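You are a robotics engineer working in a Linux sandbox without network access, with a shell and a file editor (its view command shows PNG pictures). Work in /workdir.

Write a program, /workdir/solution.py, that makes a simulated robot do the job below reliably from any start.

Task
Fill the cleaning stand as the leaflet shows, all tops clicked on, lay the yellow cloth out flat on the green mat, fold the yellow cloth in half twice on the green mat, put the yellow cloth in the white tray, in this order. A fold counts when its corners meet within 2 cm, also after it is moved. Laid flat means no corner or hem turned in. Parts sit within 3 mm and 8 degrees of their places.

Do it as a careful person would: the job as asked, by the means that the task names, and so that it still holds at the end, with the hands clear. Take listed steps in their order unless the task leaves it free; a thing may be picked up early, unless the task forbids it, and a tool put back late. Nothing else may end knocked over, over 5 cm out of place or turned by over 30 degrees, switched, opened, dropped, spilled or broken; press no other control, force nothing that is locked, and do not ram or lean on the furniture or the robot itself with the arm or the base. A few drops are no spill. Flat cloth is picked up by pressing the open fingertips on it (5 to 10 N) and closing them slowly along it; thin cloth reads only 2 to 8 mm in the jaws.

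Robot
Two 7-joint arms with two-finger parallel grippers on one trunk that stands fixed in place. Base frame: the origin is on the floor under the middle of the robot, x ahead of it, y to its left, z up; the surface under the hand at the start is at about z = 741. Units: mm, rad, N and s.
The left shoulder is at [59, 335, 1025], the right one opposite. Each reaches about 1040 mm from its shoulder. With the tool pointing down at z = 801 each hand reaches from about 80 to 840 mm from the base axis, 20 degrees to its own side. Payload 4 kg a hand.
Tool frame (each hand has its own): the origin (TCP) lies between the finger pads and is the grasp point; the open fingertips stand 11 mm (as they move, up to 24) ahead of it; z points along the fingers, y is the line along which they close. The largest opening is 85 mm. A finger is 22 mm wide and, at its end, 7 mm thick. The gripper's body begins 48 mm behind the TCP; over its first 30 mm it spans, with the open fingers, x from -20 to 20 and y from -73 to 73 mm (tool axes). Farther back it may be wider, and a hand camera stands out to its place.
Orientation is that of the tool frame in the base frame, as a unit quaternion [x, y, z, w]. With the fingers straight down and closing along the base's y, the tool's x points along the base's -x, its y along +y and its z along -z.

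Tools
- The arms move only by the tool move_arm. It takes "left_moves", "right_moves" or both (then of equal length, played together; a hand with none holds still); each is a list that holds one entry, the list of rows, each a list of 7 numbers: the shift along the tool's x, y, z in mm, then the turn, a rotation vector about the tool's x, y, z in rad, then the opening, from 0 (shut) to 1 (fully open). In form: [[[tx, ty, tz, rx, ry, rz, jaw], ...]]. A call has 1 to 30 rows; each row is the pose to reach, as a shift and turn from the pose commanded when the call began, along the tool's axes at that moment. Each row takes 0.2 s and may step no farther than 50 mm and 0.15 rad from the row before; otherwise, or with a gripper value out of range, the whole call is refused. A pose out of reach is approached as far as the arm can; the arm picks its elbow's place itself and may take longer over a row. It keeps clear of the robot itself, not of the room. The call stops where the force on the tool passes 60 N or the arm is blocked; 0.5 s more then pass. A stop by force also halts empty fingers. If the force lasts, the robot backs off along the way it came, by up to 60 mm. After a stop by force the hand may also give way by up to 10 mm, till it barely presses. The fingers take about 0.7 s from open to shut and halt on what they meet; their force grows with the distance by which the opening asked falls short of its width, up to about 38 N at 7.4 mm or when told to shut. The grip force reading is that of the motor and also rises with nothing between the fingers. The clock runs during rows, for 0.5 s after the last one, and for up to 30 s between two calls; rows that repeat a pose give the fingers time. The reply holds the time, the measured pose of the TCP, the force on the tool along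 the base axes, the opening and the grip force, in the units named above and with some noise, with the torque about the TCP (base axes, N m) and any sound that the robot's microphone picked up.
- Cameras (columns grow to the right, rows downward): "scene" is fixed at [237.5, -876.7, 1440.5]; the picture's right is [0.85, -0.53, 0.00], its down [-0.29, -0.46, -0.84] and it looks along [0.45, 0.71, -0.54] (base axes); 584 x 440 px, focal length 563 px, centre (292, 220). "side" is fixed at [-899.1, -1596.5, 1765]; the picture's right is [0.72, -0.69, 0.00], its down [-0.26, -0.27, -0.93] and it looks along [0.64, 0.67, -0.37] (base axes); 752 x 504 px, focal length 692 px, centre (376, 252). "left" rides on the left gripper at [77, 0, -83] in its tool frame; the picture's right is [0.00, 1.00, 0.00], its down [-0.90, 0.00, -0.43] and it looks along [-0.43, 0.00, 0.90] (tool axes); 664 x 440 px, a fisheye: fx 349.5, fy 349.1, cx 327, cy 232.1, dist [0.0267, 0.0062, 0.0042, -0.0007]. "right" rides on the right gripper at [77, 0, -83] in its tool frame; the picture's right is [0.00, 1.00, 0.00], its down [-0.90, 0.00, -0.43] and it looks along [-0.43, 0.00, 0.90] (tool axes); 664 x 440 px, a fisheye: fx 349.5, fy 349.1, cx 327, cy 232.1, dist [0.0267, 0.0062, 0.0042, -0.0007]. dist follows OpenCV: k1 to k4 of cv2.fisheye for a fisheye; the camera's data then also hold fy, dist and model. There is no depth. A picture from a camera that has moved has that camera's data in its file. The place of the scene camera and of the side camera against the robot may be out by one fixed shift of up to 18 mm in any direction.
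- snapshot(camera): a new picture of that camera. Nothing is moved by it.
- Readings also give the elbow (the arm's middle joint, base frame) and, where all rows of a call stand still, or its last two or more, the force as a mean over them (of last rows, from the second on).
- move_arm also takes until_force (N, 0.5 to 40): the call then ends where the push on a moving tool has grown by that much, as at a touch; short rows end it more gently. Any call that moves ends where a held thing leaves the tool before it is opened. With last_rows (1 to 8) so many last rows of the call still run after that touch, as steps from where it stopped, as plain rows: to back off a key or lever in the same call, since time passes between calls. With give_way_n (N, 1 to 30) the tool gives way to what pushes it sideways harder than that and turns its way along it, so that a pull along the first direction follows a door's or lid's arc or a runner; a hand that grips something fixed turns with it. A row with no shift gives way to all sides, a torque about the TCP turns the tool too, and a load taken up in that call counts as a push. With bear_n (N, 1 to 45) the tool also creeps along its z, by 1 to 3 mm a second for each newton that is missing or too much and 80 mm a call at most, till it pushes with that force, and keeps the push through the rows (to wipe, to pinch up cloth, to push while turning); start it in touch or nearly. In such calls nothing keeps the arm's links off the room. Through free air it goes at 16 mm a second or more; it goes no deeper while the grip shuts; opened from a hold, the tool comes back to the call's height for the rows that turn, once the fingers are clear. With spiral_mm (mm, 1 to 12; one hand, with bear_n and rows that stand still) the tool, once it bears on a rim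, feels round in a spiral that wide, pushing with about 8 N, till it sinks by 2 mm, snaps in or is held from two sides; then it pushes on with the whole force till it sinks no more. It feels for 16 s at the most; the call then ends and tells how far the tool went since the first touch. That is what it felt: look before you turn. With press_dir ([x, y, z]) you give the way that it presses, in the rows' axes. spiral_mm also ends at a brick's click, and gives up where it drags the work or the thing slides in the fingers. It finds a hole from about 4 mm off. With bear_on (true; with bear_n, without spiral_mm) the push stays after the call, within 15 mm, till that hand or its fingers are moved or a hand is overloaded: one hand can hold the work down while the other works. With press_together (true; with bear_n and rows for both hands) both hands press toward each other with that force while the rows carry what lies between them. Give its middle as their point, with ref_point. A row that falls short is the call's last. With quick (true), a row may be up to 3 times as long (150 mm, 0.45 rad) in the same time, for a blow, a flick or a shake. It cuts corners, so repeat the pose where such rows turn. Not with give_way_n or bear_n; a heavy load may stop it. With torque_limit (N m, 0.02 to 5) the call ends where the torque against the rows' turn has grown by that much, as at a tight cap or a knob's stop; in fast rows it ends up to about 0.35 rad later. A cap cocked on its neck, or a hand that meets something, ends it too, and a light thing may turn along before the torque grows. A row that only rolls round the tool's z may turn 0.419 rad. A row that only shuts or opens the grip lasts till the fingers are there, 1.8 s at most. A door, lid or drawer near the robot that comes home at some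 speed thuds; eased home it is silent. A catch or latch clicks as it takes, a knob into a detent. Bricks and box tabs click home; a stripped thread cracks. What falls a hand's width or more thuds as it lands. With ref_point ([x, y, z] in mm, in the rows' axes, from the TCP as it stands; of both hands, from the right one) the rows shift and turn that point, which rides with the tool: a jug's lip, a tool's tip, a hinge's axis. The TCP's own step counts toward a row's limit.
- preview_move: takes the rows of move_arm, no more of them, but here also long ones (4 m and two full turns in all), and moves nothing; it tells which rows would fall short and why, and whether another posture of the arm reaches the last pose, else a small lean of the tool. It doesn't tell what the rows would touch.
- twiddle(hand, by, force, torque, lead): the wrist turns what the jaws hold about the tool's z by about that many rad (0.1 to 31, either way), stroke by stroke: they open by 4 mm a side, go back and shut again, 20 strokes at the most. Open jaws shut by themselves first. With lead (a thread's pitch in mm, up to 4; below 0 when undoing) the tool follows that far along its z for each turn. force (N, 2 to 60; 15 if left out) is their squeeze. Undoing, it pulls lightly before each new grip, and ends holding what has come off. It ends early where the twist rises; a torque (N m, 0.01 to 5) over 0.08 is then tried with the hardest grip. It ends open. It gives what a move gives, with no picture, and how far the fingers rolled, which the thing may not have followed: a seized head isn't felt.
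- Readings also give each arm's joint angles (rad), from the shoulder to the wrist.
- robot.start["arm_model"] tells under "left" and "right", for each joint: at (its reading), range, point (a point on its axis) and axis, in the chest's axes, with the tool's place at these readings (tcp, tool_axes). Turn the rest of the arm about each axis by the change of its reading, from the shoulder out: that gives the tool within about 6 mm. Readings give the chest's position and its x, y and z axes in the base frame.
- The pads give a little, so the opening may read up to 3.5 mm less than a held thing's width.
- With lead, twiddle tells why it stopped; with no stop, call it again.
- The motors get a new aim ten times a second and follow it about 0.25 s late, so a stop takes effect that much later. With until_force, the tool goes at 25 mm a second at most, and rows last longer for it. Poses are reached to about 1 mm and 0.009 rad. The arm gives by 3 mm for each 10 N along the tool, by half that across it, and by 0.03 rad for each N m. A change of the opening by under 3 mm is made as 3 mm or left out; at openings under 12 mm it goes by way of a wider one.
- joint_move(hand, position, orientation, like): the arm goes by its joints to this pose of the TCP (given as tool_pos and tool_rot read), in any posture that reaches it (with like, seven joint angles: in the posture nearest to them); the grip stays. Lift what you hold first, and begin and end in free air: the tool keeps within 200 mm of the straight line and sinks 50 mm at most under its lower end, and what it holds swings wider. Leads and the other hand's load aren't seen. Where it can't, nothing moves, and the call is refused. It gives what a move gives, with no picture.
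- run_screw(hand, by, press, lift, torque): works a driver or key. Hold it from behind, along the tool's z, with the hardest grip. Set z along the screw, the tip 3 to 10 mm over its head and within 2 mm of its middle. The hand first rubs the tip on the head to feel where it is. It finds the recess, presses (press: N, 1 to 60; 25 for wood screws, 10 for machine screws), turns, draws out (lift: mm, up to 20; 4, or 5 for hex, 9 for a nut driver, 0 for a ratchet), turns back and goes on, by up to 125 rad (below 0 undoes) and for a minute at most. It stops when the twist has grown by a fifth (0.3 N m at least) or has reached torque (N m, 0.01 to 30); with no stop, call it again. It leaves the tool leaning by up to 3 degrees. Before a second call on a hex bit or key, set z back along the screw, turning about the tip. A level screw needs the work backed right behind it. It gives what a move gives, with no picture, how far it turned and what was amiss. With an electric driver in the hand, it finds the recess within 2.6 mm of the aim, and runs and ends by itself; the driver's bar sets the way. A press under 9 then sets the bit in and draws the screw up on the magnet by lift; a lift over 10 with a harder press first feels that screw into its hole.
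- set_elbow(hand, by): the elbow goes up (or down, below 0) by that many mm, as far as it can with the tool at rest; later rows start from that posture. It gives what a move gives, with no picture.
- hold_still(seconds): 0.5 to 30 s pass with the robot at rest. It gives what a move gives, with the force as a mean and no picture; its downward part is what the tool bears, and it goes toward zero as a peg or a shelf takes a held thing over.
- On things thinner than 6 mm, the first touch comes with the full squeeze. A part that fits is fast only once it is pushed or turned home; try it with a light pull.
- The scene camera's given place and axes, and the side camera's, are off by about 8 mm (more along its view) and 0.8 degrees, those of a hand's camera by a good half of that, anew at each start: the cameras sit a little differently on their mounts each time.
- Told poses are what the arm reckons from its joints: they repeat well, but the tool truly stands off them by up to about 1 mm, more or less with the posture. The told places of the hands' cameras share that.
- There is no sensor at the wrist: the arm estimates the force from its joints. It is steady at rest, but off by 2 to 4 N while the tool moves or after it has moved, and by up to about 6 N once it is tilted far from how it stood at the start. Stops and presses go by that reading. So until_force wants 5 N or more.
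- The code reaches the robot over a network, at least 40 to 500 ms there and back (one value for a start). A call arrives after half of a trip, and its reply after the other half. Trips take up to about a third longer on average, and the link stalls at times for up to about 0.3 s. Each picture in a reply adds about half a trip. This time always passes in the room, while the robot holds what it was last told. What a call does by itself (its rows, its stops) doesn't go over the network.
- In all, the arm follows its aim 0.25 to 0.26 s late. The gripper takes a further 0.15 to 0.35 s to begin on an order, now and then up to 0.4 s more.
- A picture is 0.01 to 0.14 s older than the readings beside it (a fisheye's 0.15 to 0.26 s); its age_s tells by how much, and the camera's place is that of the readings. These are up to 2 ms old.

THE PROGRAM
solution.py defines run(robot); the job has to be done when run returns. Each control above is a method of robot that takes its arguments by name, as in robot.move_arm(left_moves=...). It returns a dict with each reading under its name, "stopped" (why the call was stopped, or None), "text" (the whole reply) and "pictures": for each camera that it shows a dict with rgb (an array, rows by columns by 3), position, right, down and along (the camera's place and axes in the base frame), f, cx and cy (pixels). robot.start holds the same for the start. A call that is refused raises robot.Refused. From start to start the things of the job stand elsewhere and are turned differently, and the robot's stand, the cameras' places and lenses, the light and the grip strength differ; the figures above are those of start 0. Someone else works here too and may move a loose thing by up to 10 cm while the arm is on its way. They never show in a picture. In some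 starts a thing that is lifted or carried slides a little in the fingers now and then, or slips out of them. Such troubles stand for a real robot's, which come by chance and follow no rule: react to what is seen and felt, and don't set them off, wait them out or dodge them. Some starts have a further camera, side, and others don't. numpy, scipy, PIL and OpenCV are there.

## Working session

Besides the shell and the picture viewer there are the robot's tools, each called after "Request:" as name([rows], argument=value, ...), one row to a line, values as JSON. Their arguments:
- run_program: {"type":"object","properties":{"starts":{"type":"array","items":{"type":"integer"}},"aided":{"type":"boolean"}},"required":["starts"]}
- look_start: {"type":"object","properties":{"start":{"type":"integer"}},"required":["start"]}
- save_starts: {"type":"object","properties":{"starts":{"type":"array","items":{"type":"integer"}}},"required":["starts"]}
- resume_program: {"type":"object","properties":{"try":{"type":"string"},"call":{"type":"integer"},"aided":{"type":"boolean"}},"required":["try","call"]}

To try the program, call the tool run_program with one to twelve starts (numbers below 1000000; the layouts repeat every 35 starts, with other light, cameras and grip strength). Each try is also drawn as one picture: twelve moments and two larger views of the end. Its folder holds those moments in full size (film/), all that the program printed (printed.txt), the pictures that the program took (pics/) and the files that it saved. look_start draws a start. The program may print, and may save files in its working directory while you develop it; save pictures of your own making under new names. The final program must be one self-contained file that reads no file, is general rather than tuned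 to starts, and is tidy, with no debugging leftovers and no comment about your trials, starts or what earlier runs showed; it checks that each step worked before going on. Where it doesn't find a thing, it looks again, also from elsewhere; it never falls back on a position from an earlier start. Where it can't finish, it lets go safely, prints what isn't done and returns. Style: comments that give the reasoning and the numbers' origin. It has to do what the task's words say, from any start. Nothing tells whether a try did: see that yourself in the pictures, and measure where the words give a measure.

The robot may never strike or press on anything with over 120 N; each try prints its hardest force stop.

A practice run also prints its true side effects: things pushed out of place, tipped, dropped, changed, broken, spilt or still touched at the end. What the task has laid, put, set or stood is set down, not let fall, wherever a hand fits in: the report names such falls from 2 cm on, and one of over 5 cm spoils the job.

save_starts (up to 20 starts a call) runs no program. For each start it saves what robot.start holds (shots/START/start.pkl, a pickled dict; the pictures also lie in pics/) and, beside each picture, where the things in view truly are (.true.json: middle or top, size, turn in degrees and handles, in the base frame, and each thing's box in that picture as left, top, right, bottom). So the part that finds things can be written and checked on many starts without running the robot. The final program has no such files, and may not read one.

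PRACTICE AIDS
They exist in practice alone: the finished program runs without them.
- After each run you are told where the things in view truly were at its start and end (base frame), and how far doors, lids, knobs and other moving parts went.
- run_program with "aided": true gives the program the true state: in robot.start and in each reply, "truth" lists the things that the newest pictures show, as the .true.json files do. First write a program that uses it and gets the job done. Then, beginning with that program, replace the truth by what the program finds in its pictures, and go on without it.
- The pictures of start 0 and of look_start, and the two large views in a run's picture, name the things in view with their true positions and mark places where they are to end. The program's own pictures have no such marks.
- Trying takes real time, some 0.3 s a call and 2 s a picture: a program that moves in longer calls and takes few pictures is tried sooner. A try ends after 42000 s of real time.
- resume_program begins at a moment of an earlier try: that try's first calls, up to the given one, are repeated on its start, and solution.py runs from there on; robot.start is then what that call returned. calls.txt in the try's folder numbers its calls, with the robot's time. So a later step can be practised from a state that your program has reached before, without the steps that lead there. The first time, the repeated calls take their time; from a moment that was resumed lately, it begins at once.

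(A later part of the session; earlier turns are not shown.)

Request:
run_program(starts=[9,33,15,21,28,32], aided=true)

```text
start 9: the program ran to its end; ended at 188 s after 69 calls; force stops 0; side effects: none; picture: runs/010_start9/film.png
truly, at the start (base frame, mm): screen spray bottle middle [533.0, 370.0, 784.0], turned 117.0 degrees; dust blower bulb middle [562.0, 461.0, 780.0], turned 165.0 degrees; glue remover bottle middle [540.0, 229.0, 773.0], turned 165.0 degrees; swab tube middle [591.0, 222.0, 776.0], turned -89.0 degrees; lens brush middle [476.0, 279.0, 774.0], turned -113.0 degrees; spray cap middle [591.0, 352.0, 752.0], turned -99.0 degrees; blower nozzle middle [464.0, 436.0, 747.0], turned -171.0 degrees; dropper cap middle [566.0, 522.0, 748.0], turned -71.0 degrees; swab cap middle [548.0, 280.0, 748.0], turned -37.0 degrees; yellow cloth middle [530.0, -365.0, 758.0], its own corners [[615.0, -366.0, 747.0], [562.0, -432.0, 740.0], [451.0, -357.0, 740.0], [530.0, -256.0, 743.0]], 29% lying open; green mat top [620.0, 6.0, 742.0], turned -89.0 degrees; tray top [860.0, -318.0, 743.0], turned -85.0 degrees; cleaning stand middle [683.0, 337.0, 754.0], turned -89.0 degrees
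truly, at the end (base frame, mm): screen spray bottle middle [533.0, 370.0, 784.0], turned 117.0 degrees; dust blower bulb middle [562.0, 461.0, 780.0], turned 165.0 degrees; glue remover bottle middle [540.0, 229.0, 773.0], turned 165.0 degrees; swab tube middle [591.0, 222.0, 776.0], turned -89.0 degrees; lens brush middle [476.0, 279.0, 774.0], turned -113.0 degrees; spray cap middle [591.0, 352.0, 752.0], turned -99.0 degrees; blower nozzle middle [464.0, 436.0, 747.0], turned -171.0 degrees; dropper cap middle [566.0, 522.0, 748.0], turned -71.0 degrees; swab cap middle [548.0, 280.0, 748.0], turned -37.0 degrees; yellow cloth middle [530.0, -365.0, 758.0], its own corners [[615.0, -366.0, 747.0], [562.0, -432.0, 740.0], [451.0, -357.0, 740.0], [530.0, -256.0, 743.0]], 29% lying open; green mat top [620.0, 6.0, 742.0], turned -89.0 degrees; tray top [860.0, -318.0, 743.0], turned -85.0 degrees; cleaning stand middle [683.0, 337.0, 754.0], turned -89.0 degrees; teal mailer left inner wall middle [568.0, -607.0, 741.0], turned to 0.0 degrees (shut 90.0, open 0.0); teal mailer left wall top middle [569.0, -645.0, 741.0], turned to 0.0 degrees (shut 90.0, open 0.0); teal mailer left front ear middle [470.0, -693.0, 741.0], turned to -0.0 degrees (shut 90.0, open 0.0)
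truly, parts that move: teal mailer left inner wall turns from 90 (shut) to 0 (open) degrees: 0 at the start, 0 to 0 on the way, 0 at the end; teal mailer left wall top turns from 90 (shut) to 0 (open) degrees: 0 at the start, 0 to 0 on the way, 0 at the end; teal mailer left front ear turns from 90 (shut) to 0 (open) degrees: -0 at the start, -0 to -0 on the way, -0 at the end; teal mailer left outer wall turns from 90 (shut) to 0 (open) degrees: 0 at the start, 0 to 0 on the way, 0 at the end
ook(shape, pos, rot)
  File "solution.py", line 1180, in close_look
    self.cross(pos, rot)
    ~~~~~~~~~~^^^^^^^^^^
  File "solution.py", line 1125, in cross
    if not self.rig.spares_wall(self.rig.steps(route, 45.0)[self.hand], margin=25):
           ~~~~~~~~~~~~~~~~~~~~^^^^^^^^^^^^^^^^^^^^^^^^^^^^^^^^^^^^^^^^^^^^^^^^^^^
TypeError: Rig.spares_wall() got an unexpected keyword argument 'margin'

real 188 s; Traceback (most recent call last):
  File "solution.py", line 1447, in run
    try: main(L)
         ~~~~^^^
  File "solution.py", line 1467, in main
    rig=Rig(robot); mat=find_mat(rig); bench=Bench

start 33: the program ran to its end; ended at 176 s after 69 calls; force stops 0; side effects: none; picture: runs/010_start33/film.png
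truly, at the start (base frame, mm): screen spray bottle middle [467.0, 250.0, 792.0], turned 106.0 degrees; dust blower bulb middle [557.0, 433.0, 789.0], turned -5.0 degrees; glue remover bottle middle [591.0, 252.0, 782.0], turned -16.0 degrees; swab tube middle [411.0, 246.0, 758.0], turned 5.0 degrees; lens brush middle [375.0, 246.0, 783.0], turned -68.0 degrees; spray cap middle [342.0, 424.0, 761.0], turned -7.0 degrees; blower nozzle middle [483.0, 391.0, 756.0], turned -107.0 degrees; dropper cap middle [394.0, 306.0, 757.0], turned 123.0 degrees; swab cap middle [546.0, 319.0, 757.0], turned 100.0 degrees; yellow cloth middle [488.0, -317.0, 765.0], its own corners [[574.0, -292.0, 749.0], [544.0, -372.0, 749.0], [419.0, -341.0, 749.0], [420.0, -204.0, 749.0]], 32% lying open; green mat top [591.0, 12.0, 750.0], turned -87.0 degrees; tray top [843.0, -313.0, 752.0], turned -92.0 degrees; cleaning stand middle [642.0, 345.0, 763.0], turned -87.0 degrees
truly, at the end (base frame, mm): screen spray bottle middle [467.0, 250.0, 792.0], turned 106.0 degrees; dust blower bulb middle [557.0, 433.0, 789.0], turned -5.0 degrees; glue remover bottle middle [591.0, 252.0, 782.0], turned -16.0 degrees; swab tube middle [411.0, 246.0, 758.0], turned 5.0 degrees; lens brush middle [375.0, 246.0, 783.0], turned -68.0 degrees; spray cap middle [342.0, 424.0, 761.0], turned -7.0 degrees; blower nozzle middle [483.0, 391.0, 756.0], turned -107.0 degrees; dropper cap middle [394.0, 306.0, 757.0], turned 123.0 degrees; swab cap middle [546.0, 319.0, 757.0], turned 100.0 degrees; yellow cloth middle [488.0, -317.0, 765.0], its own corners [[574.0, -292.0, 749.0], [544.0, -372.0, 749.0], [419.0, -341.0, 749.0], [420.0, -204.0, 749.0]], 32% lying open; green mat top [591.0, 12.0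, 750.0], turned -87.0 degrees; tray top [843.0, -313.0, 752.0], turned -92.0 degrees; cleaning stand middle [642.0, 345.0, 763.0], turned -87.0 degrees; teal mailer left inner wall middle [563.0, -603.0, 750.0], turned to 0.0 degrees (shut 90.0, open 0.0); teal mailer left wall top middle [565.0, -640.0, 750.0], turned to 0.0 degrees (shut 90.0, open 0.0); teal mailer left front ear middle [469.0, -692.0, 750.0], turned to -0.0 degrees (shut 90.0, open 0.0)
truly, parts that move: teal mailer left inner wall turns from 90 (shut) to 0 (open) degrees: 0 at the start, 0 to 0 on the way, 0 at the end; teal mailer left wall top turns from 90 (shut) to 0 (open) degrees: 0 at the start, 0 to 0 on the way, 0 at the end; teal mailer left front ear turns from 90 (shut) to 0 (open) degrees: -0 at the start, -0 to -0 on the way, -0 at the end; teal mailer left outer wall turns from 90 (shut) to 0 (open) degrees: 0 at the start, 0 to 0 on the way, 0 at the end
ook(shape, pos, rot)
  File "solution.py", line 1180, in close_look
    self.cross(pos, rot)
    ~~~~~~~~~~^^^^^^^^^^
  File "solution.py", line 1125, in cross
    if not self.rig.spares_wall(self.rig.steps(route, 45.0)[self.hand], margin=25):
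           ~~~~~~~~~~~~~~~~~~~~^^^^^^^^^^^^^^^^^^^^^^^^^^^^^^^^^^^^^^^^^^^^^^^^^^^
TypeError: Rig.spares_wall() got an unexpected keyword argument 'margin'

real 178 s; Traceback (most recent call last):
  File "solution.py", line 1447, in run
    try: main(L)
         ~~~~^^^
  File "solution.py", line 1467, in main
    rig=Rig(robot); mat=find_mat(rig); bench=Bench

start 15: the program ran to its end; ended at 168 s after 69 calls; force stops 0; side effects: none; picture: runs/010_start15/film.png
truly, at the start (base frame, mm): screen spray bottle middle [523.0, 427.0, 792.0], turned 167.0 degrees; dust blower bulb middle [557.0, 327.0, 789.0], turned -108.0 degrees; glue remover bottle middle [678.0, 445.0, 782.0], turned 159.0 degrees; swab tube middle [544.0, 237.0, 785.0], turned 142.0 degrees; lens brush middle [439.0, 274.0, 783.0], turned -115.0 degrees; spray cap middle [494.0, 200.0, 761.0], turned 122.0 degrees; blower nozzle middle [470.0, 352.0, 756.0], turned 177.0 degrees; dropper cap middle [458.0, 458.0, 757.0], turned -164.0 degrees; swab cap middle [383.0, 407.0, 757.0], turned -48.0 degrees; yellow cloth middle [460.0, -363.0, 766.0], its own corners [[546.0, -339.0, 749.0], [506.0, -418.0, 749.0], [392.0, -364.0, 749.0], [414.0, -238.0, 749.0]], 31% lying open; green mat top [590.0, -25.0, 750.0], turned -90.0 degrees; tray top [758.0, -361.0, 752.0], turned -84.0 degrees; cleaning stand middle [662.0, 304.0, 763.0], turned -90.0 degrees; white tray middle [758.0, -361.0, 761.0], turned -84.0 degrees
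truly, at the end (base frame, mm): screen spray bottle middle [523.0, 427.0, 792.0], turned 167.0 degrees; dust blower bulb middle [557.0, 327.0, 789.0], turned -108.0 degrees; glue remover bottle middle [678.0, 445.0, 782.0], turned 159.0 degrees; swab tube middle [544.0, 237.0, 785.0], turned 142.0 degrees; lens brush middle [439.0, 274.0, 783.0], turned -115.0 degrees; spray cap middle [494.0, 200.0, 761.0], turned 122.0 degrees; blower nozzle middle [470.0, 352.0, 756.0], turned 177.0 degrees; dropper cap middle [458.0, 458.0, 757.0], turned -164.0 degrees; swab cap middle [383.0, 407.0, 757.0], turned -48.0 degrees; yellow cloth middle [460.0, -363.0, 766.0], its own corners [[546.0, -339.0, 749.0], [506.0, -418.0, 749.0], [392.0, -364.0, 749.0], [414.0, -238.0, 749.0]], 31% lying open; green mat top [590.0, -25.0, 750.0], turned -90.0 degrees; tray top [758.0, -361.0, 752.0], turned -84.0 degrees; cleaning stand middle [662.0, 304.0, 763.0], turned -90.0 degrees; teal mailer left inner wall middle [522.0, -637.0, 750.0], turned to 0.0 degrees (shut 90.0, open 0.0); teal mailer left wall top middle [522.0, -674.0, 750.0], turned to 0.0 degrees (shut 90.0, open 0.0); white tray middle [758.0, -361.0, 761.0], turned -84.0 degrees
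truly, parts that move: teal mailer left inner wall turns from 90 (shut) to 0 (open) degrees: 0 at the start, 0 to 0 on the way, 0 at the end; teal mailer left wall top turns from 90 (shut) to 0 (open) degrees: 0 at the start, 0 to 0 on the way, 0 at the end; teal mailer left front ear turns from 90 (shut) to 0 (open) degrees: -0 at the start, -0 to -0 on the way, -0 at the end
ook(shape, pos, rot)
  File "solution.py", line 1180, in close_look
    self.cross(pos, rot)
    ~~~~~~~~~~^^^^^^^^^^
  File "solution.py", line 1125, in cross
    if not self.rig.spares_wall(self.rig.steps(route, 45.0)[self.hand], margin=25):
           ~~~~~~~~~~~~~~~~~~~~^^^^^^^^^^^^^^^^^^^^^^^^^^^^^^^^^^^^^^^^^^^^^^^^^^^
TypeError: Rig.spares_wall() got an unexpected keyword argument 'margin'

real 181 s; Traceback (most recent call last):
  File "solution.py", line 1447, in run
    try: main(L)
         ~~~~^^^
  File "solution.py", line 1467, in main
    rig=Rig(robot); mat=find_mat(rig); bench=Bench

start 21: the program ran to its end; ended at 171 s after 69 calls; force stops 0; side effects: none; picture: runs/010_start21/film.png
truly, at the start (base frame, mm): screen spray bottle middle [461.0, 386.0, 780.0], turned 101.0 degrees; dust blower bulb middle [523.0, 490.0, 776.0], turned 164.0 degrees; glue remover bottle middle [591.0, 421.0, 770.0], turned 45.0 degrees; swab tube middle [518.0, 307.0, 773.0], turned 104.0 degrees; lens brush middle [576.0, 303.0, 770.0], turned -112.0 degrees; spray cap middle [649.0, 426.0, 749.0], turned -5.0 degrees; blower nozzle middle [498.0, 236.0, 744.0], turned 173.0 degrees; dropper cap middle [665.0, 497.0, 744.0], turned 150.0 degrees; swab cap middle [645.0, 314.0, 745.0], turned -93.0 degrees; yellow cloth middle [652.0, -413.0, 755.0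], its own corners [[720.0, -364.0, 736.0], [729.0, -444.0, 736.0], [590.0, -456.0, 736.0], [637.0, -325.0, 755.0]], 23% lying open; green mat top [687.0, 9.0, 738.0], turned -86.0 degrees; tray top [897.0, -335.0, 740.0], turned -100.0 degrees; cleaning stand middle [734.0, 343.0, 751.0], turned -86.0 degrees
truly, at the end (base frame, mm): screen spray bottle middle [461.0, 386.0, 780.0], turned 101.0 degrees; dust blower bulb middle [523.0, 490.0, 776.0], turned 164.0 degrees; glue remover bottle middle [591.0, 421.0, 770.0], turned 45.0 degrees; swab tube middle [518.0, 307.0, 773.0], turned 104.0 degrees; lens brush middle [576.0, 303.0, 770.0], turned -112.0 degrees; spray cap middle [649.0, 426.0, 749.0], turned -5.0 degrees; blower nozzle middle [498.0, 236.0, 744.0], turned 173.0 degrees; dropper cap middle [665.0, 497.0, 744.0], turned 150.0 degrees; swab cap middle [645.0, 314.0, 745.0], turned -93.0 degrees; yellow cloth middle [652.0, -413.0, 755.0], its own corners [[720.0, -364.0, 736.0], [729.0, -444.0, 736.0], [590.0, -456.0, 736.0], [637.0, -325.0, 755.0]], 23% lying open; green mat top [687.0, 9.0, 738.0], turned -86.0 degrees; tray top [897.0, -335.0, 740.0], turned -100.0 degrees; cleaning stand middle [734.0, 343.0, 751.0], turned -86.0 degrees; teal mailer left inner wall middle [665.0, -606.0, 737.0], turned to 0.0 degrees (shut 90.0, open 0.0); teal mailer left front ear middle [571.0, -696.0, 737.0], turned to -0.0 degrees (shut 90.0, open 0.0); teal mailer left wall top middle [668.0, -643.0, 737.0], turned to 0.0 degrees (shut 90.0, open 0.0)
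truly, parts that move: teal mailer left inner wall turns from 90 (shut) to 0 (open) degrees: 0 at the start, 0 to 0 on the way, 0 at the end; teal mailer left front ear turns from 90 (shut) to 0 (open) degrees: -0 at the start, -0 to -0 on the way, -0 at the end; teal mailer left wall top turns from 90 (shut) to 0 (open) degrees: 0 at the start, 0 to 0 on the way, 0 at the end
ook(shape, pos, rot)
  File "solution.py", line 1180, in close_look
    self.cross(pos, rot)
    ~~~~~~~~~~^^^^^^^^^^
  File "solution.py", line 1125, in cross
    if not self.rig.spares_wall(self.rig.steps(route, 45.0)[self.hand], margin=25):
           ~~~~~~~~~~~~~~~~~~~~^^^^^^^^^^^^^^^^^^^^^^^^^^^^^^^^^^^^^^^^^^^^^^^^^^^
TypeError: Rig.spares_wall() got an unexpected keyword argument 'margin'

real 184 s; Traceback (most recent call last):
  File "solution.py", line 1447, in run
    try: main(L)
         ~~~~^^^
  File "solution.py", line 1467, in main
    rig=Rig(robot); mat=find_mat(rig); bench=Bench

start 28: the program ran to its end; ended at 178 s after 69 calls; force stops 0; side effects: none; picture: runs/010_start28/film.png
truly, at the start (base frame, mm): screen spray bottle middle [507.0, 320.0, 784.0], turned -172.0 degrees; dust blower bulb middle [643.0, 497.0, 780.0], turned 62.0 degrees; glue remover bottle middle [489.0, 378.0, 773.0], turned 20.0 degrees; swab tube middle [513.0, 591.0, 776.0], turned 7.0 degrees; lens brush middle [533.0, 376.0, 774.0], turned -110.0 degrees; spray cap middle [555.0, 422.0, 752.0], turned 27.0 degrees; blower nozzle middle [600.0, 420.0, 747.0], turned -99.0 degrees; dropper cap middle [430.0, 408.0, 748.0], turned -12.0 degrees; swab cap middle [620.0, 331.0, 748.0], turned -19.0 degrees; yellow cloth middle [556.0, -256.0, 757.0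], its own corners [[627.0, -203.0, 740.0], [643.0, -284.0, 740.0], [490.0, -321.0, 740.0], [459.0, -178.0, 740.0]], 32% lying open; green mat top [636.0, 101.0, 741.0], turned -92.0 degrees; tray top [833.0, -263.0, 743.0], turned -75.0 degrees; cleaning stand middle [718.0, 428.0, 754.0], turned -92.0 degrees
truly, at the end (base frame, mm): screen spray bottle middle [507.0, 320.0, 784.0], turned -172.0 degrees; dust blower bulb middle [643.0, 497.0, 780.0], turned 62.0 degrees; glue remover bottle middle [489.0, 378.0, 773.0], turned 20.0 degrees; swab tube middle [513.0, 591.0, 776.0], turned 7.0 degrees; lens brush middle [533.0, 376.0, 774.0], turned -110.0 degrees; spray cap middle [555.0, 422.0, 752.0], turned 27.0 degrees; blower nozzle middle [600.0, 420.0, 747.0], turned -99.0 degrees; dropper cap middle [430.0, 408.0, 748.0], turned -12.0 degrees; swab cap middle [620.0, 331.0, 748.0], turned -19.0 degrees; yellow cloth middle [556.0, -256.0, 757.0], its own corners [[627.0, -203.0, 740.0], [643.0, -284.0, 740.0], [490.0, -321.0, 740.0], [459.0, -178.0, 740.0]], 32% lying open; green mat top [636.0, 101.0, 741.0], turned -92.0 degrees; tray top [833.0, -263.0, 743.0], turned -75.0 degrees; cleaning stand middle [718.0, 428.0, 754.0], turned -92.0 degrees; teal mailer left inner wall middle [549.0, -508.0, 741.0], turned to 0.0 degrees (shut 90.0, open 0.0); teal mailer left wall top middle [548.0, -545.0, 741.0], turned to 0.0 degrees (shut 90.0, open 0.0); teal mailer left front ear middle [446.0, -587.0, 741.0], turned to -0.0 degrees (shut 90.0, open 0.0)
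truly, parts that move: teal mailer left inner wall turns from 90 (shut) to 0 (open) degrees: 0 at the start, 0 to 0 on the way, 0 at the end; teal mailer left wall top turns from 90 (shut) to 0 (open) degrees: 0 at the start, 0 to 0 on the way, 0 at the end; teal mailer left front ear turns from 90 (shut) to 0 (open) degrees: -0 at the start, -0 to -0 on the way, -0 at the end; teal mailer left outer wall turns from 90 (shut) to 0 (open) degrees: 0 at the start, 0 to 0 on the way, 0 at the end
ook(shape, pos, rot)
  File "solution.py", line 1180, in close_look
    self.cross(pos, rot)
    ~~~~~~~~~~^^^^^^^^^^
  File "solution.py", line 1125, in cross
    if not self.rig.spares_wall(self.rig.steps(route, 45.0)[self.hand], margin=25):
           ~~~~~~~~~~~~~~~~~~~~^^^^^^^^^^^^^^^^^^^^^^^^^^^^^^^^^^^^^^^^^^^^^^^^^^^
TypeError: Rig.spares_wall() got an unexpected keyword argument 'margin'

real 186 s; Traceback (most recent call last):
  File "solution.py", line 1447, in run
    try: main(L)
         ~~~~^^^
  File "solution.py", line 1467, in main
    rig=Rig(robot); mat=find_mat(rig); bench=Bench

start 32: the program ran to its end; ended at 183 s after 69 calls; force stops 0; side effects: none; picture: runs/010_start32/film.png
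truly, at the start (base frame, mm): screen spray bottle middle [593.0, 341.0, 787.0], turned 99.0 degrees; dust blower bulb middle [525.0, 439.0, 783.0], turned -130.0 degrees; glue remover bottle middle [457.0, 368.0, 777.0], turned 56.0 degrees; swab tube middle [595.0, 527.0, 780.0], turned -78.0 degrees; lens brush middle [542.0, 376.0, 777.0], turned -104.0 degrees; spray cap middle [526.0, 291.0, 756.0], turned 118.0 degrees; blower nozzle middle [395.0, 513.0, 751.0], turned 133.0 degrees; dropper cap middle [454.0, 299.0, 751.0], turned -128.0 degrees; swab cap middle [536.0, 505.0, 752.0], turned -34.0 degrees; yellow cloth middle [614.0, -365.0, 762.0], its own corners [[692.0, -355.0, 753.0], [657.0, -426.0, 745.0], [547.0, -355.0, 745.0], [625.0, -260.0, 746.0]], 24% lying open; green mat top [661.0, 55.0, 745.0], turned -84.0 degrees; tray top [869.0, -291.0, 747.0], turned -93.0 degrees; cleaning stand middle [694.0, 391.0, 758.0], turned -84.0 degrees
truly, at the end (base frame, mm): screen spray bottle middle [593.0, 341.0, 787.0], turned 99.0 degrees; dust blower bulb middle [525.0, 439.0, 783.0], turned -130.0 degrees; glue remover bottle middle [457.0, 368.0, 777.0], turned 56.0 degrees; swab tube middle [595.0, 527.0, 780.0], turned -78.0 degrees; lens brush middle [542.0, 376.0, 777.0], turned -104.0 degrees; spray cap middle [526.0, 291.0, 756.0], turned 118.0 degrees; blower nozzle middle [395.0, 513.0, 751.0], turned 133.0 degrees; dropper cap middle [454.0, 299.0, 751.0], turned -128.0 degrees; swab cap middle [536.0, 505.0, 752.0], turned -34.0 degrees; yellow cloth middle [614.0, -365.0, 762.0], its own corners [[692.0, -355.0, 753.0], [657.0, -426.0, 745.0], [547.0, -355.0, 745.0], [625.0, -260.0, 746.0]], 24% lying open; green mat top [661.0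, 55.0, 745.0], turned -84.0 degrees; tray top [869.0, -291.0, 747.0], turned -93.0 degrees; cleaning stand middle [694.0, 391.0, 758.0], turned -84.0 degrees; leaflet middle [963.0, 328.0, 876.0], turned -80.0 degrees; teal mailer left inner wall middle [666.0, -560.0, 744.0], turned to 0.0 degrees (shut 90.0, open 0.0); teal mailer left front ear middle [576.0, -654.0, 744.0], turned to -0.0 degrees (shut 90.0, open 0.0)
truly, parts that move: teal mailer left inner wall turns from 90 (shut) to 0 (open) degrees: 0 at the start, 0 to 0 on the way, 0 at the end; teal mailer left front ear turns from 90 (shut) to 0 (open) degrees: -0 at the start, -0 to -0 on the way, -0 at the end; teal mailer left wall top turns from 90 (shut) to 0 (open) degrees: 0 at the start, 0 to 0 on the way, 0 at the end; teal mailer left outer wall turns from 90 (shut) to 0 (open) degrees: 0 at the start, 0 to 0 on the way, 0 at the end
ook(shape, pos, rot)
  File "solution.py", line 1180, in close_look
    self.cross(pos, rot)
    ~~~~~~~~~~^^^^^^^^^^
  File "solution.py", line 1125, in cross
    if not self.rig.spares_wall(self.rig.steps(route, 45.0)[self.hand], margin=25):
           ~~~~~~~~~~~~~~~~~~~~^^^^^^^^^^^^^^^^^^^^^^^^^^^^^^^^^^^^^^^^^^^^^^^^^^^
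TypeError: Rig.spares_wall() got an unexpected keyword argument 'margin'

real 185 s; Traceback (most recent call last):
  File "solution.py", line 1447, in run
    try: main(L)
         ~~~~^^^
  File "solution.py", line 1467, in main
    rig=Rig(robot); mat=find_mat(rig); bench=Bench
```

```bash
cd /workdir && ls dev dev/src && wc -l dev/src/*
```

```text
dev:
build.sh
cal6.pkl
calls.py
e1.py
e2.py
e3.py
kin0.py
lib0.py
logwrap.py
mont.py
pics.py
sol.py
src
t_cal.py
t_cal2.py
t_fing.py
t_parts.py
tr.sh
truth.py

dev/src:
00_head.py
05_gripper.py
10_cam.py
20_arm.py
30_mat.py
40_partmodel.py
45_partsight.py
50_stand.py
55_bench.py
60_fitter.py
90_main.py
   77 dev/src/00_head.py
   38 dev/src/05_gripper.py
  106 dev/src/10_cam.py
  239 dev/src/20_arm.py
  128 dev/src/30_mat.py
  116 dev/src/40_partmodel.py
  163 dev/src/45_partsight.py
   71 dev/src/50_stand.py
  121 dev/src/55_bench.py
  323 dev/src/60_fitter.py
   34 dev/src/90_main.py
 1416 total
```

```bash
cd /workdir && cat dev/src/00_head.py dev/src/05_gripper.py dev/src/10_cam.py
```

```text
"""Fill the cleaning stand, then spread, fold and put away the yellow cloth."""
import itertools

import cv2
import numpy as np
from scipy import ndimage
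from scipy.optimize import least_squares
from scipy.spatial.transform import Rotation

HANDS = ("left", "right")
UP = np.array([0.0, 0.0, 1.0])
FULL_OPENING = 85.0


class Trouble(Exception):
    """A step did not go as planned; whoever catches this looks again and retries."""


# ---------------------------------------------------------------- geometry

def norm(v):
    return float(np.linalg.norm(v))


def unit(v):
    v = np.asarray(v, float)
    return v / np.maximum(np.linalg.norm(v, axis=-1, keepdims=True), 1e-9)


def wrap(angle):
    return (angle + np.pi) % (2 * np.pi) - np.pi


def heading(angle):
    return np.array([np.cos(angle), np.sin(angle), 0.0])


def bearing(v):
    return float(np.arctan2(v[1], v[0]))


def at_height(p, z):
    return np.array([p[0], p[1], z], float)


def turn(rotvec):
    return cv2.Rodrigues(np.asarray(rotvec, float))[0]


def rotvec_of(rot):
    return Rotation.from_matrix(rot).as_rotvec()


def swing(a, b):
    """Rotation vector of the shortest turn that takes unit vector a to b."""
    axis = np.cross(a, b)
    return unit(axis) * np.arctan2(norm(axis), np.dot(a, b))


def tool_rot(yaw, lean=(0.0, 0.0, 0.0)):
    """Fingers down with the camera's side toward `yaw`, then tipped so that the
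    fingers point toward the level vector `lean` by its length in rad."""
    x = heading(yaw)
    return turn(np.cross(lean, UP)) @ np.column_stack([x, np.cross(x, UP), -UP])


def pitched(yaw, pitch):
    """The tool tipped about the line along which it closes; above 0 the camera rises."""
    return tool_rot(yaw, pitch * heading(yaw))


def yaw_and_lean(rot):
    """The inverse of tool_rot."""
    tip = swing(-UP, rot[:, 2])
    return bearing(turn(-tip) @ rot[:, 0]), np.cross(UP, tip)



# ---------------------------------------------------------------- the gripper's shape

HAND_CAMERA = np.array([77.0, 0.0, -83.0])


def tip_ahead(opening):
    """How far the fingertips stand ahead of the TCP. The fingers swing on 57 mm links,
    which gives the stated 24 mm when nearly shut and 11 mm when wide open."""
    return 24 - 57.15 + np.sqrt(57.15 ** 2 - (opening / 2 - 5.8) ** 2)


def finger_boxes(opening):
    """Boxes (lowest and highest corner, tool axes) round both pads, knuckles and links."""
    half, tip = opening / 2, tip_ahead(opening)
    one = np.array([[[-11, half, tip - 40], [11, half + 12, tip]],
                    [[-14, half, tip - 62], [14, half + 31, tip - 37]],
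                    [[-20, 10, -100], [20, 62 + 0.3 * half, tip - 55]]])
    return np.vstack([one, np.sort(one * [1, -1, 1], axis=1)])


# The rest of the hand, measured with the other hand's camera: its body and wrist, the box
# on its back, the camera, and the module above the camera.
HAND_BOXES = np.array([[[-40, -40, -200], [40, 40, -95]], [[-48, -48, -330], [48, 48, -200]],
                       [[-55, -22, -120], [-30, 22, -84]], [[20, -17, -114], [98, 17, -82]],
                       [[30, -48, -168], [80, 48, -140]], [[-20, -35, -100], [20, 35, -48]]], float)


def box_corners(boxes):
    return np.array([list(itertools.product(*box.T)) for box in boxes])


def gap_to_boxes(points, boxes):
    """The least distance from any of the points to any of the boxes; below 0 inside."""
    beyond = np.maximum(boxes[:, 0] - points[:, None], points[:, None] - boxes[:, 1])
    gaps = np.linalg.norm(np.maximum(beyond, 0), axis=2) + np.minimum(beyond.max(axis=2), 0)
    return float(gaps.min(initial=np.inf))

# ---------------------------------------------------------------- pictures

class View:
    """A hand camera's picture and the fisheye projection that goes with it."""

    def __init__(self, picture, hand, tool_pose, opening, mount):
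        self.hand, self.opening = hand, opening
        self.tool_pos, self.tool_rot = tool_pose
        self.rgb = np.ascontiguousarray(picture["rgb"], np.uint8)
        self.told_focal = np.array([picture["f"], picture.get("fy", picture["f"])], float)
        self.centre = np.array([picture["cx"], picture["cy"]], float)
        self.told_pos = np.array(picture["position"], float)
        self.told_rot = np.column_stack([picture[k] for k in ("right", "down", "along")])
        # Radius in the picture (in focal lengths) against the angle off the axis.
        self.angles = np.linspace(0.0, 1.55, 400)
        if picture.get("model") == "fisheye":
            self.radii = self.angles * np.polyval([*picture["dist"][::-1], 1.0], self.angles ** 2)
        else:
            self.radii = np.tan(self.angles)
        self.remount(mount)
        # Bench and walls are grey, so the near-grey pixels give brightness and colour cast.
        raw = self.rgb.astype(np.float32)
        few = raw[::4, ::4].reshape(-1, 3)
        grey = few[(few.min(1) > 0.78 * few.max(1)) & (few.max(1) > 60)]
        self.colour = raw / (np.median(grey, axis=0) if len(grey) > 300 else np.float32(150))
        hsv = cv2.cvtColor(cv2.GaussianBlur(self.colour, (0, 0), 0.7), cv2.COLOR_RGB2HSV)
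        self.hue, self.saturation, self.value = cv2.split(hsv)
        self.paint_maps = {}

    def hued(self, low, high, saturation, value=0.2):
        """Pixels with a hue from low to high (degrees, may pass 360)."""
        return (((self.hue - low) % 360 < high - low) & (self.saturation > saturation)
                & (self.value > value))

    def remount(self, mount):
        """Correct the told data: shift and turn in camera axes, then focal length."""
        self.pos = self.told_pos + self.told_rot @ mount[:3]
        self.rot = self.told_rot @ turn(mount[3:6])
        self.focal = self.told_focal * (1 + mount[6])

    def project_tool(self, points):
        return self.project(self.tool_pos + np.asarray(points, float) @ self.tool_rot.T)

    def project(self, points):
        local = (np.asarray(points, float) - self.pos) @ self.rot
        off_axis = np.maximum(np.hypot(local[..., 0], local[..., 1]), 1e-9)
        radius = np.interp(np.arctan2(off_axis, local[..., 2]), self.angles, self.radii)
        return local[..., :2] * (radius / off_axis)[..., None] * self.focal + self.centre

    def rays(self, pixels):
        flat = (np.asarray(pixels, float) - self.centre) / self.focal
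        angle = np.interp(np.linalg.norm(flat, axis=-1), self.radii, self.angles)[..., None]
        return np.concatenate([unit(flat) * np.sin(angle), np.cos(angle)], -1) @ self.rot.T

    def on_plane(self, pixels, z):
        rays = self.rays(pixels)
        return self.pos + rays * ((z - self.pos[2]) / np.minimum(rays[..., 2:], -1e-3))

    def inside(self, pixels, margin=0):
        rows, columns = self.rgb.shape[:2]
        u, v = pixels[..., 0], pixels[..., 1]
        return (u >= margin) & (v >= margin) & (u <= columns - 1 - margin) & (v <= rows - 1 - margin)

    def covered_by(self, clouds, margin=2):
        """The pixels that the convex hulls of these point clouds hide."""
        mask = np.zeros(self.rgb.shape[:2], np.uint8)
        for cloud in clouds:
            cv2.fillConvexPoly(mask, cv2.convexHull(np.rint(self.project(cloud)).astype(np.int32)), 1)
        return cv2.dilate(mask, disc(margin)) > 0

    def own_fingers(self):
        return self.covered_by(self.tool_pos + box_corners(finger_boxes(self.opening)) @ self.tool_rot.T)


def disc(radius):
    return cv2.getStructuringElement(cv2.MORPH_ELLIPSE, (2 * radius + 1, 2 * radius + 1))


def sample(image, pixels):
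    """Bilinear values of an image at an array of (column, row) places."""
    pixels = np.asarray(pixels, np.float32)
    grid = pixels if pixels.ndim == 3 else pixels.reshape(1, -1, 2)
    values = cv2.remap(image, grid, None, cv2.INTER_LINEAR, borderMode=cv2.BORDER_REPLICATE)
    return values.reshape(pixels.shape[:-1] + image.shape[2:])


def blobs(mask, least=1):
    """Masks of the connected regions of at least that many pixels, largest first."""
    count, labels, stats, _ = cv2.connectedComponentsWithStats(mask.astype(np.uint8))
    order = sorted(range(1, count), key=lambda k: -stats[k, cv2.CC_STAT_AREA])
    return [labels == k for k in order if stats[k, cv2.CC_STAT_AREA] >= least]


def outline(mask):
    contours = cv2.findContours(mask.astype(np.uint8), cv2.RETR_EXTERNAL, cv2.CHAIN_APPROX_NONE)[0]
    return max(contours, key=cv2.contourArea)[:, 0].astype(float)


def peak_offsets(strength, offsets):
    """Place and height of each row's highest value, refined by a parabola."""
    best = np.argmax(strength[:, 1:-1], axis=1) + 1
    before, top, after = (strength[np.arange(len(best)), best + k] for k in (-1, 0, 1))
    fine = np.clip(0.5 * (before - after) / np.minimum(before - 2 * top + after, -1e-9), -1, 1)
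    return offsets[best] + fine * (offsets[1] - offsets[0]), top
```

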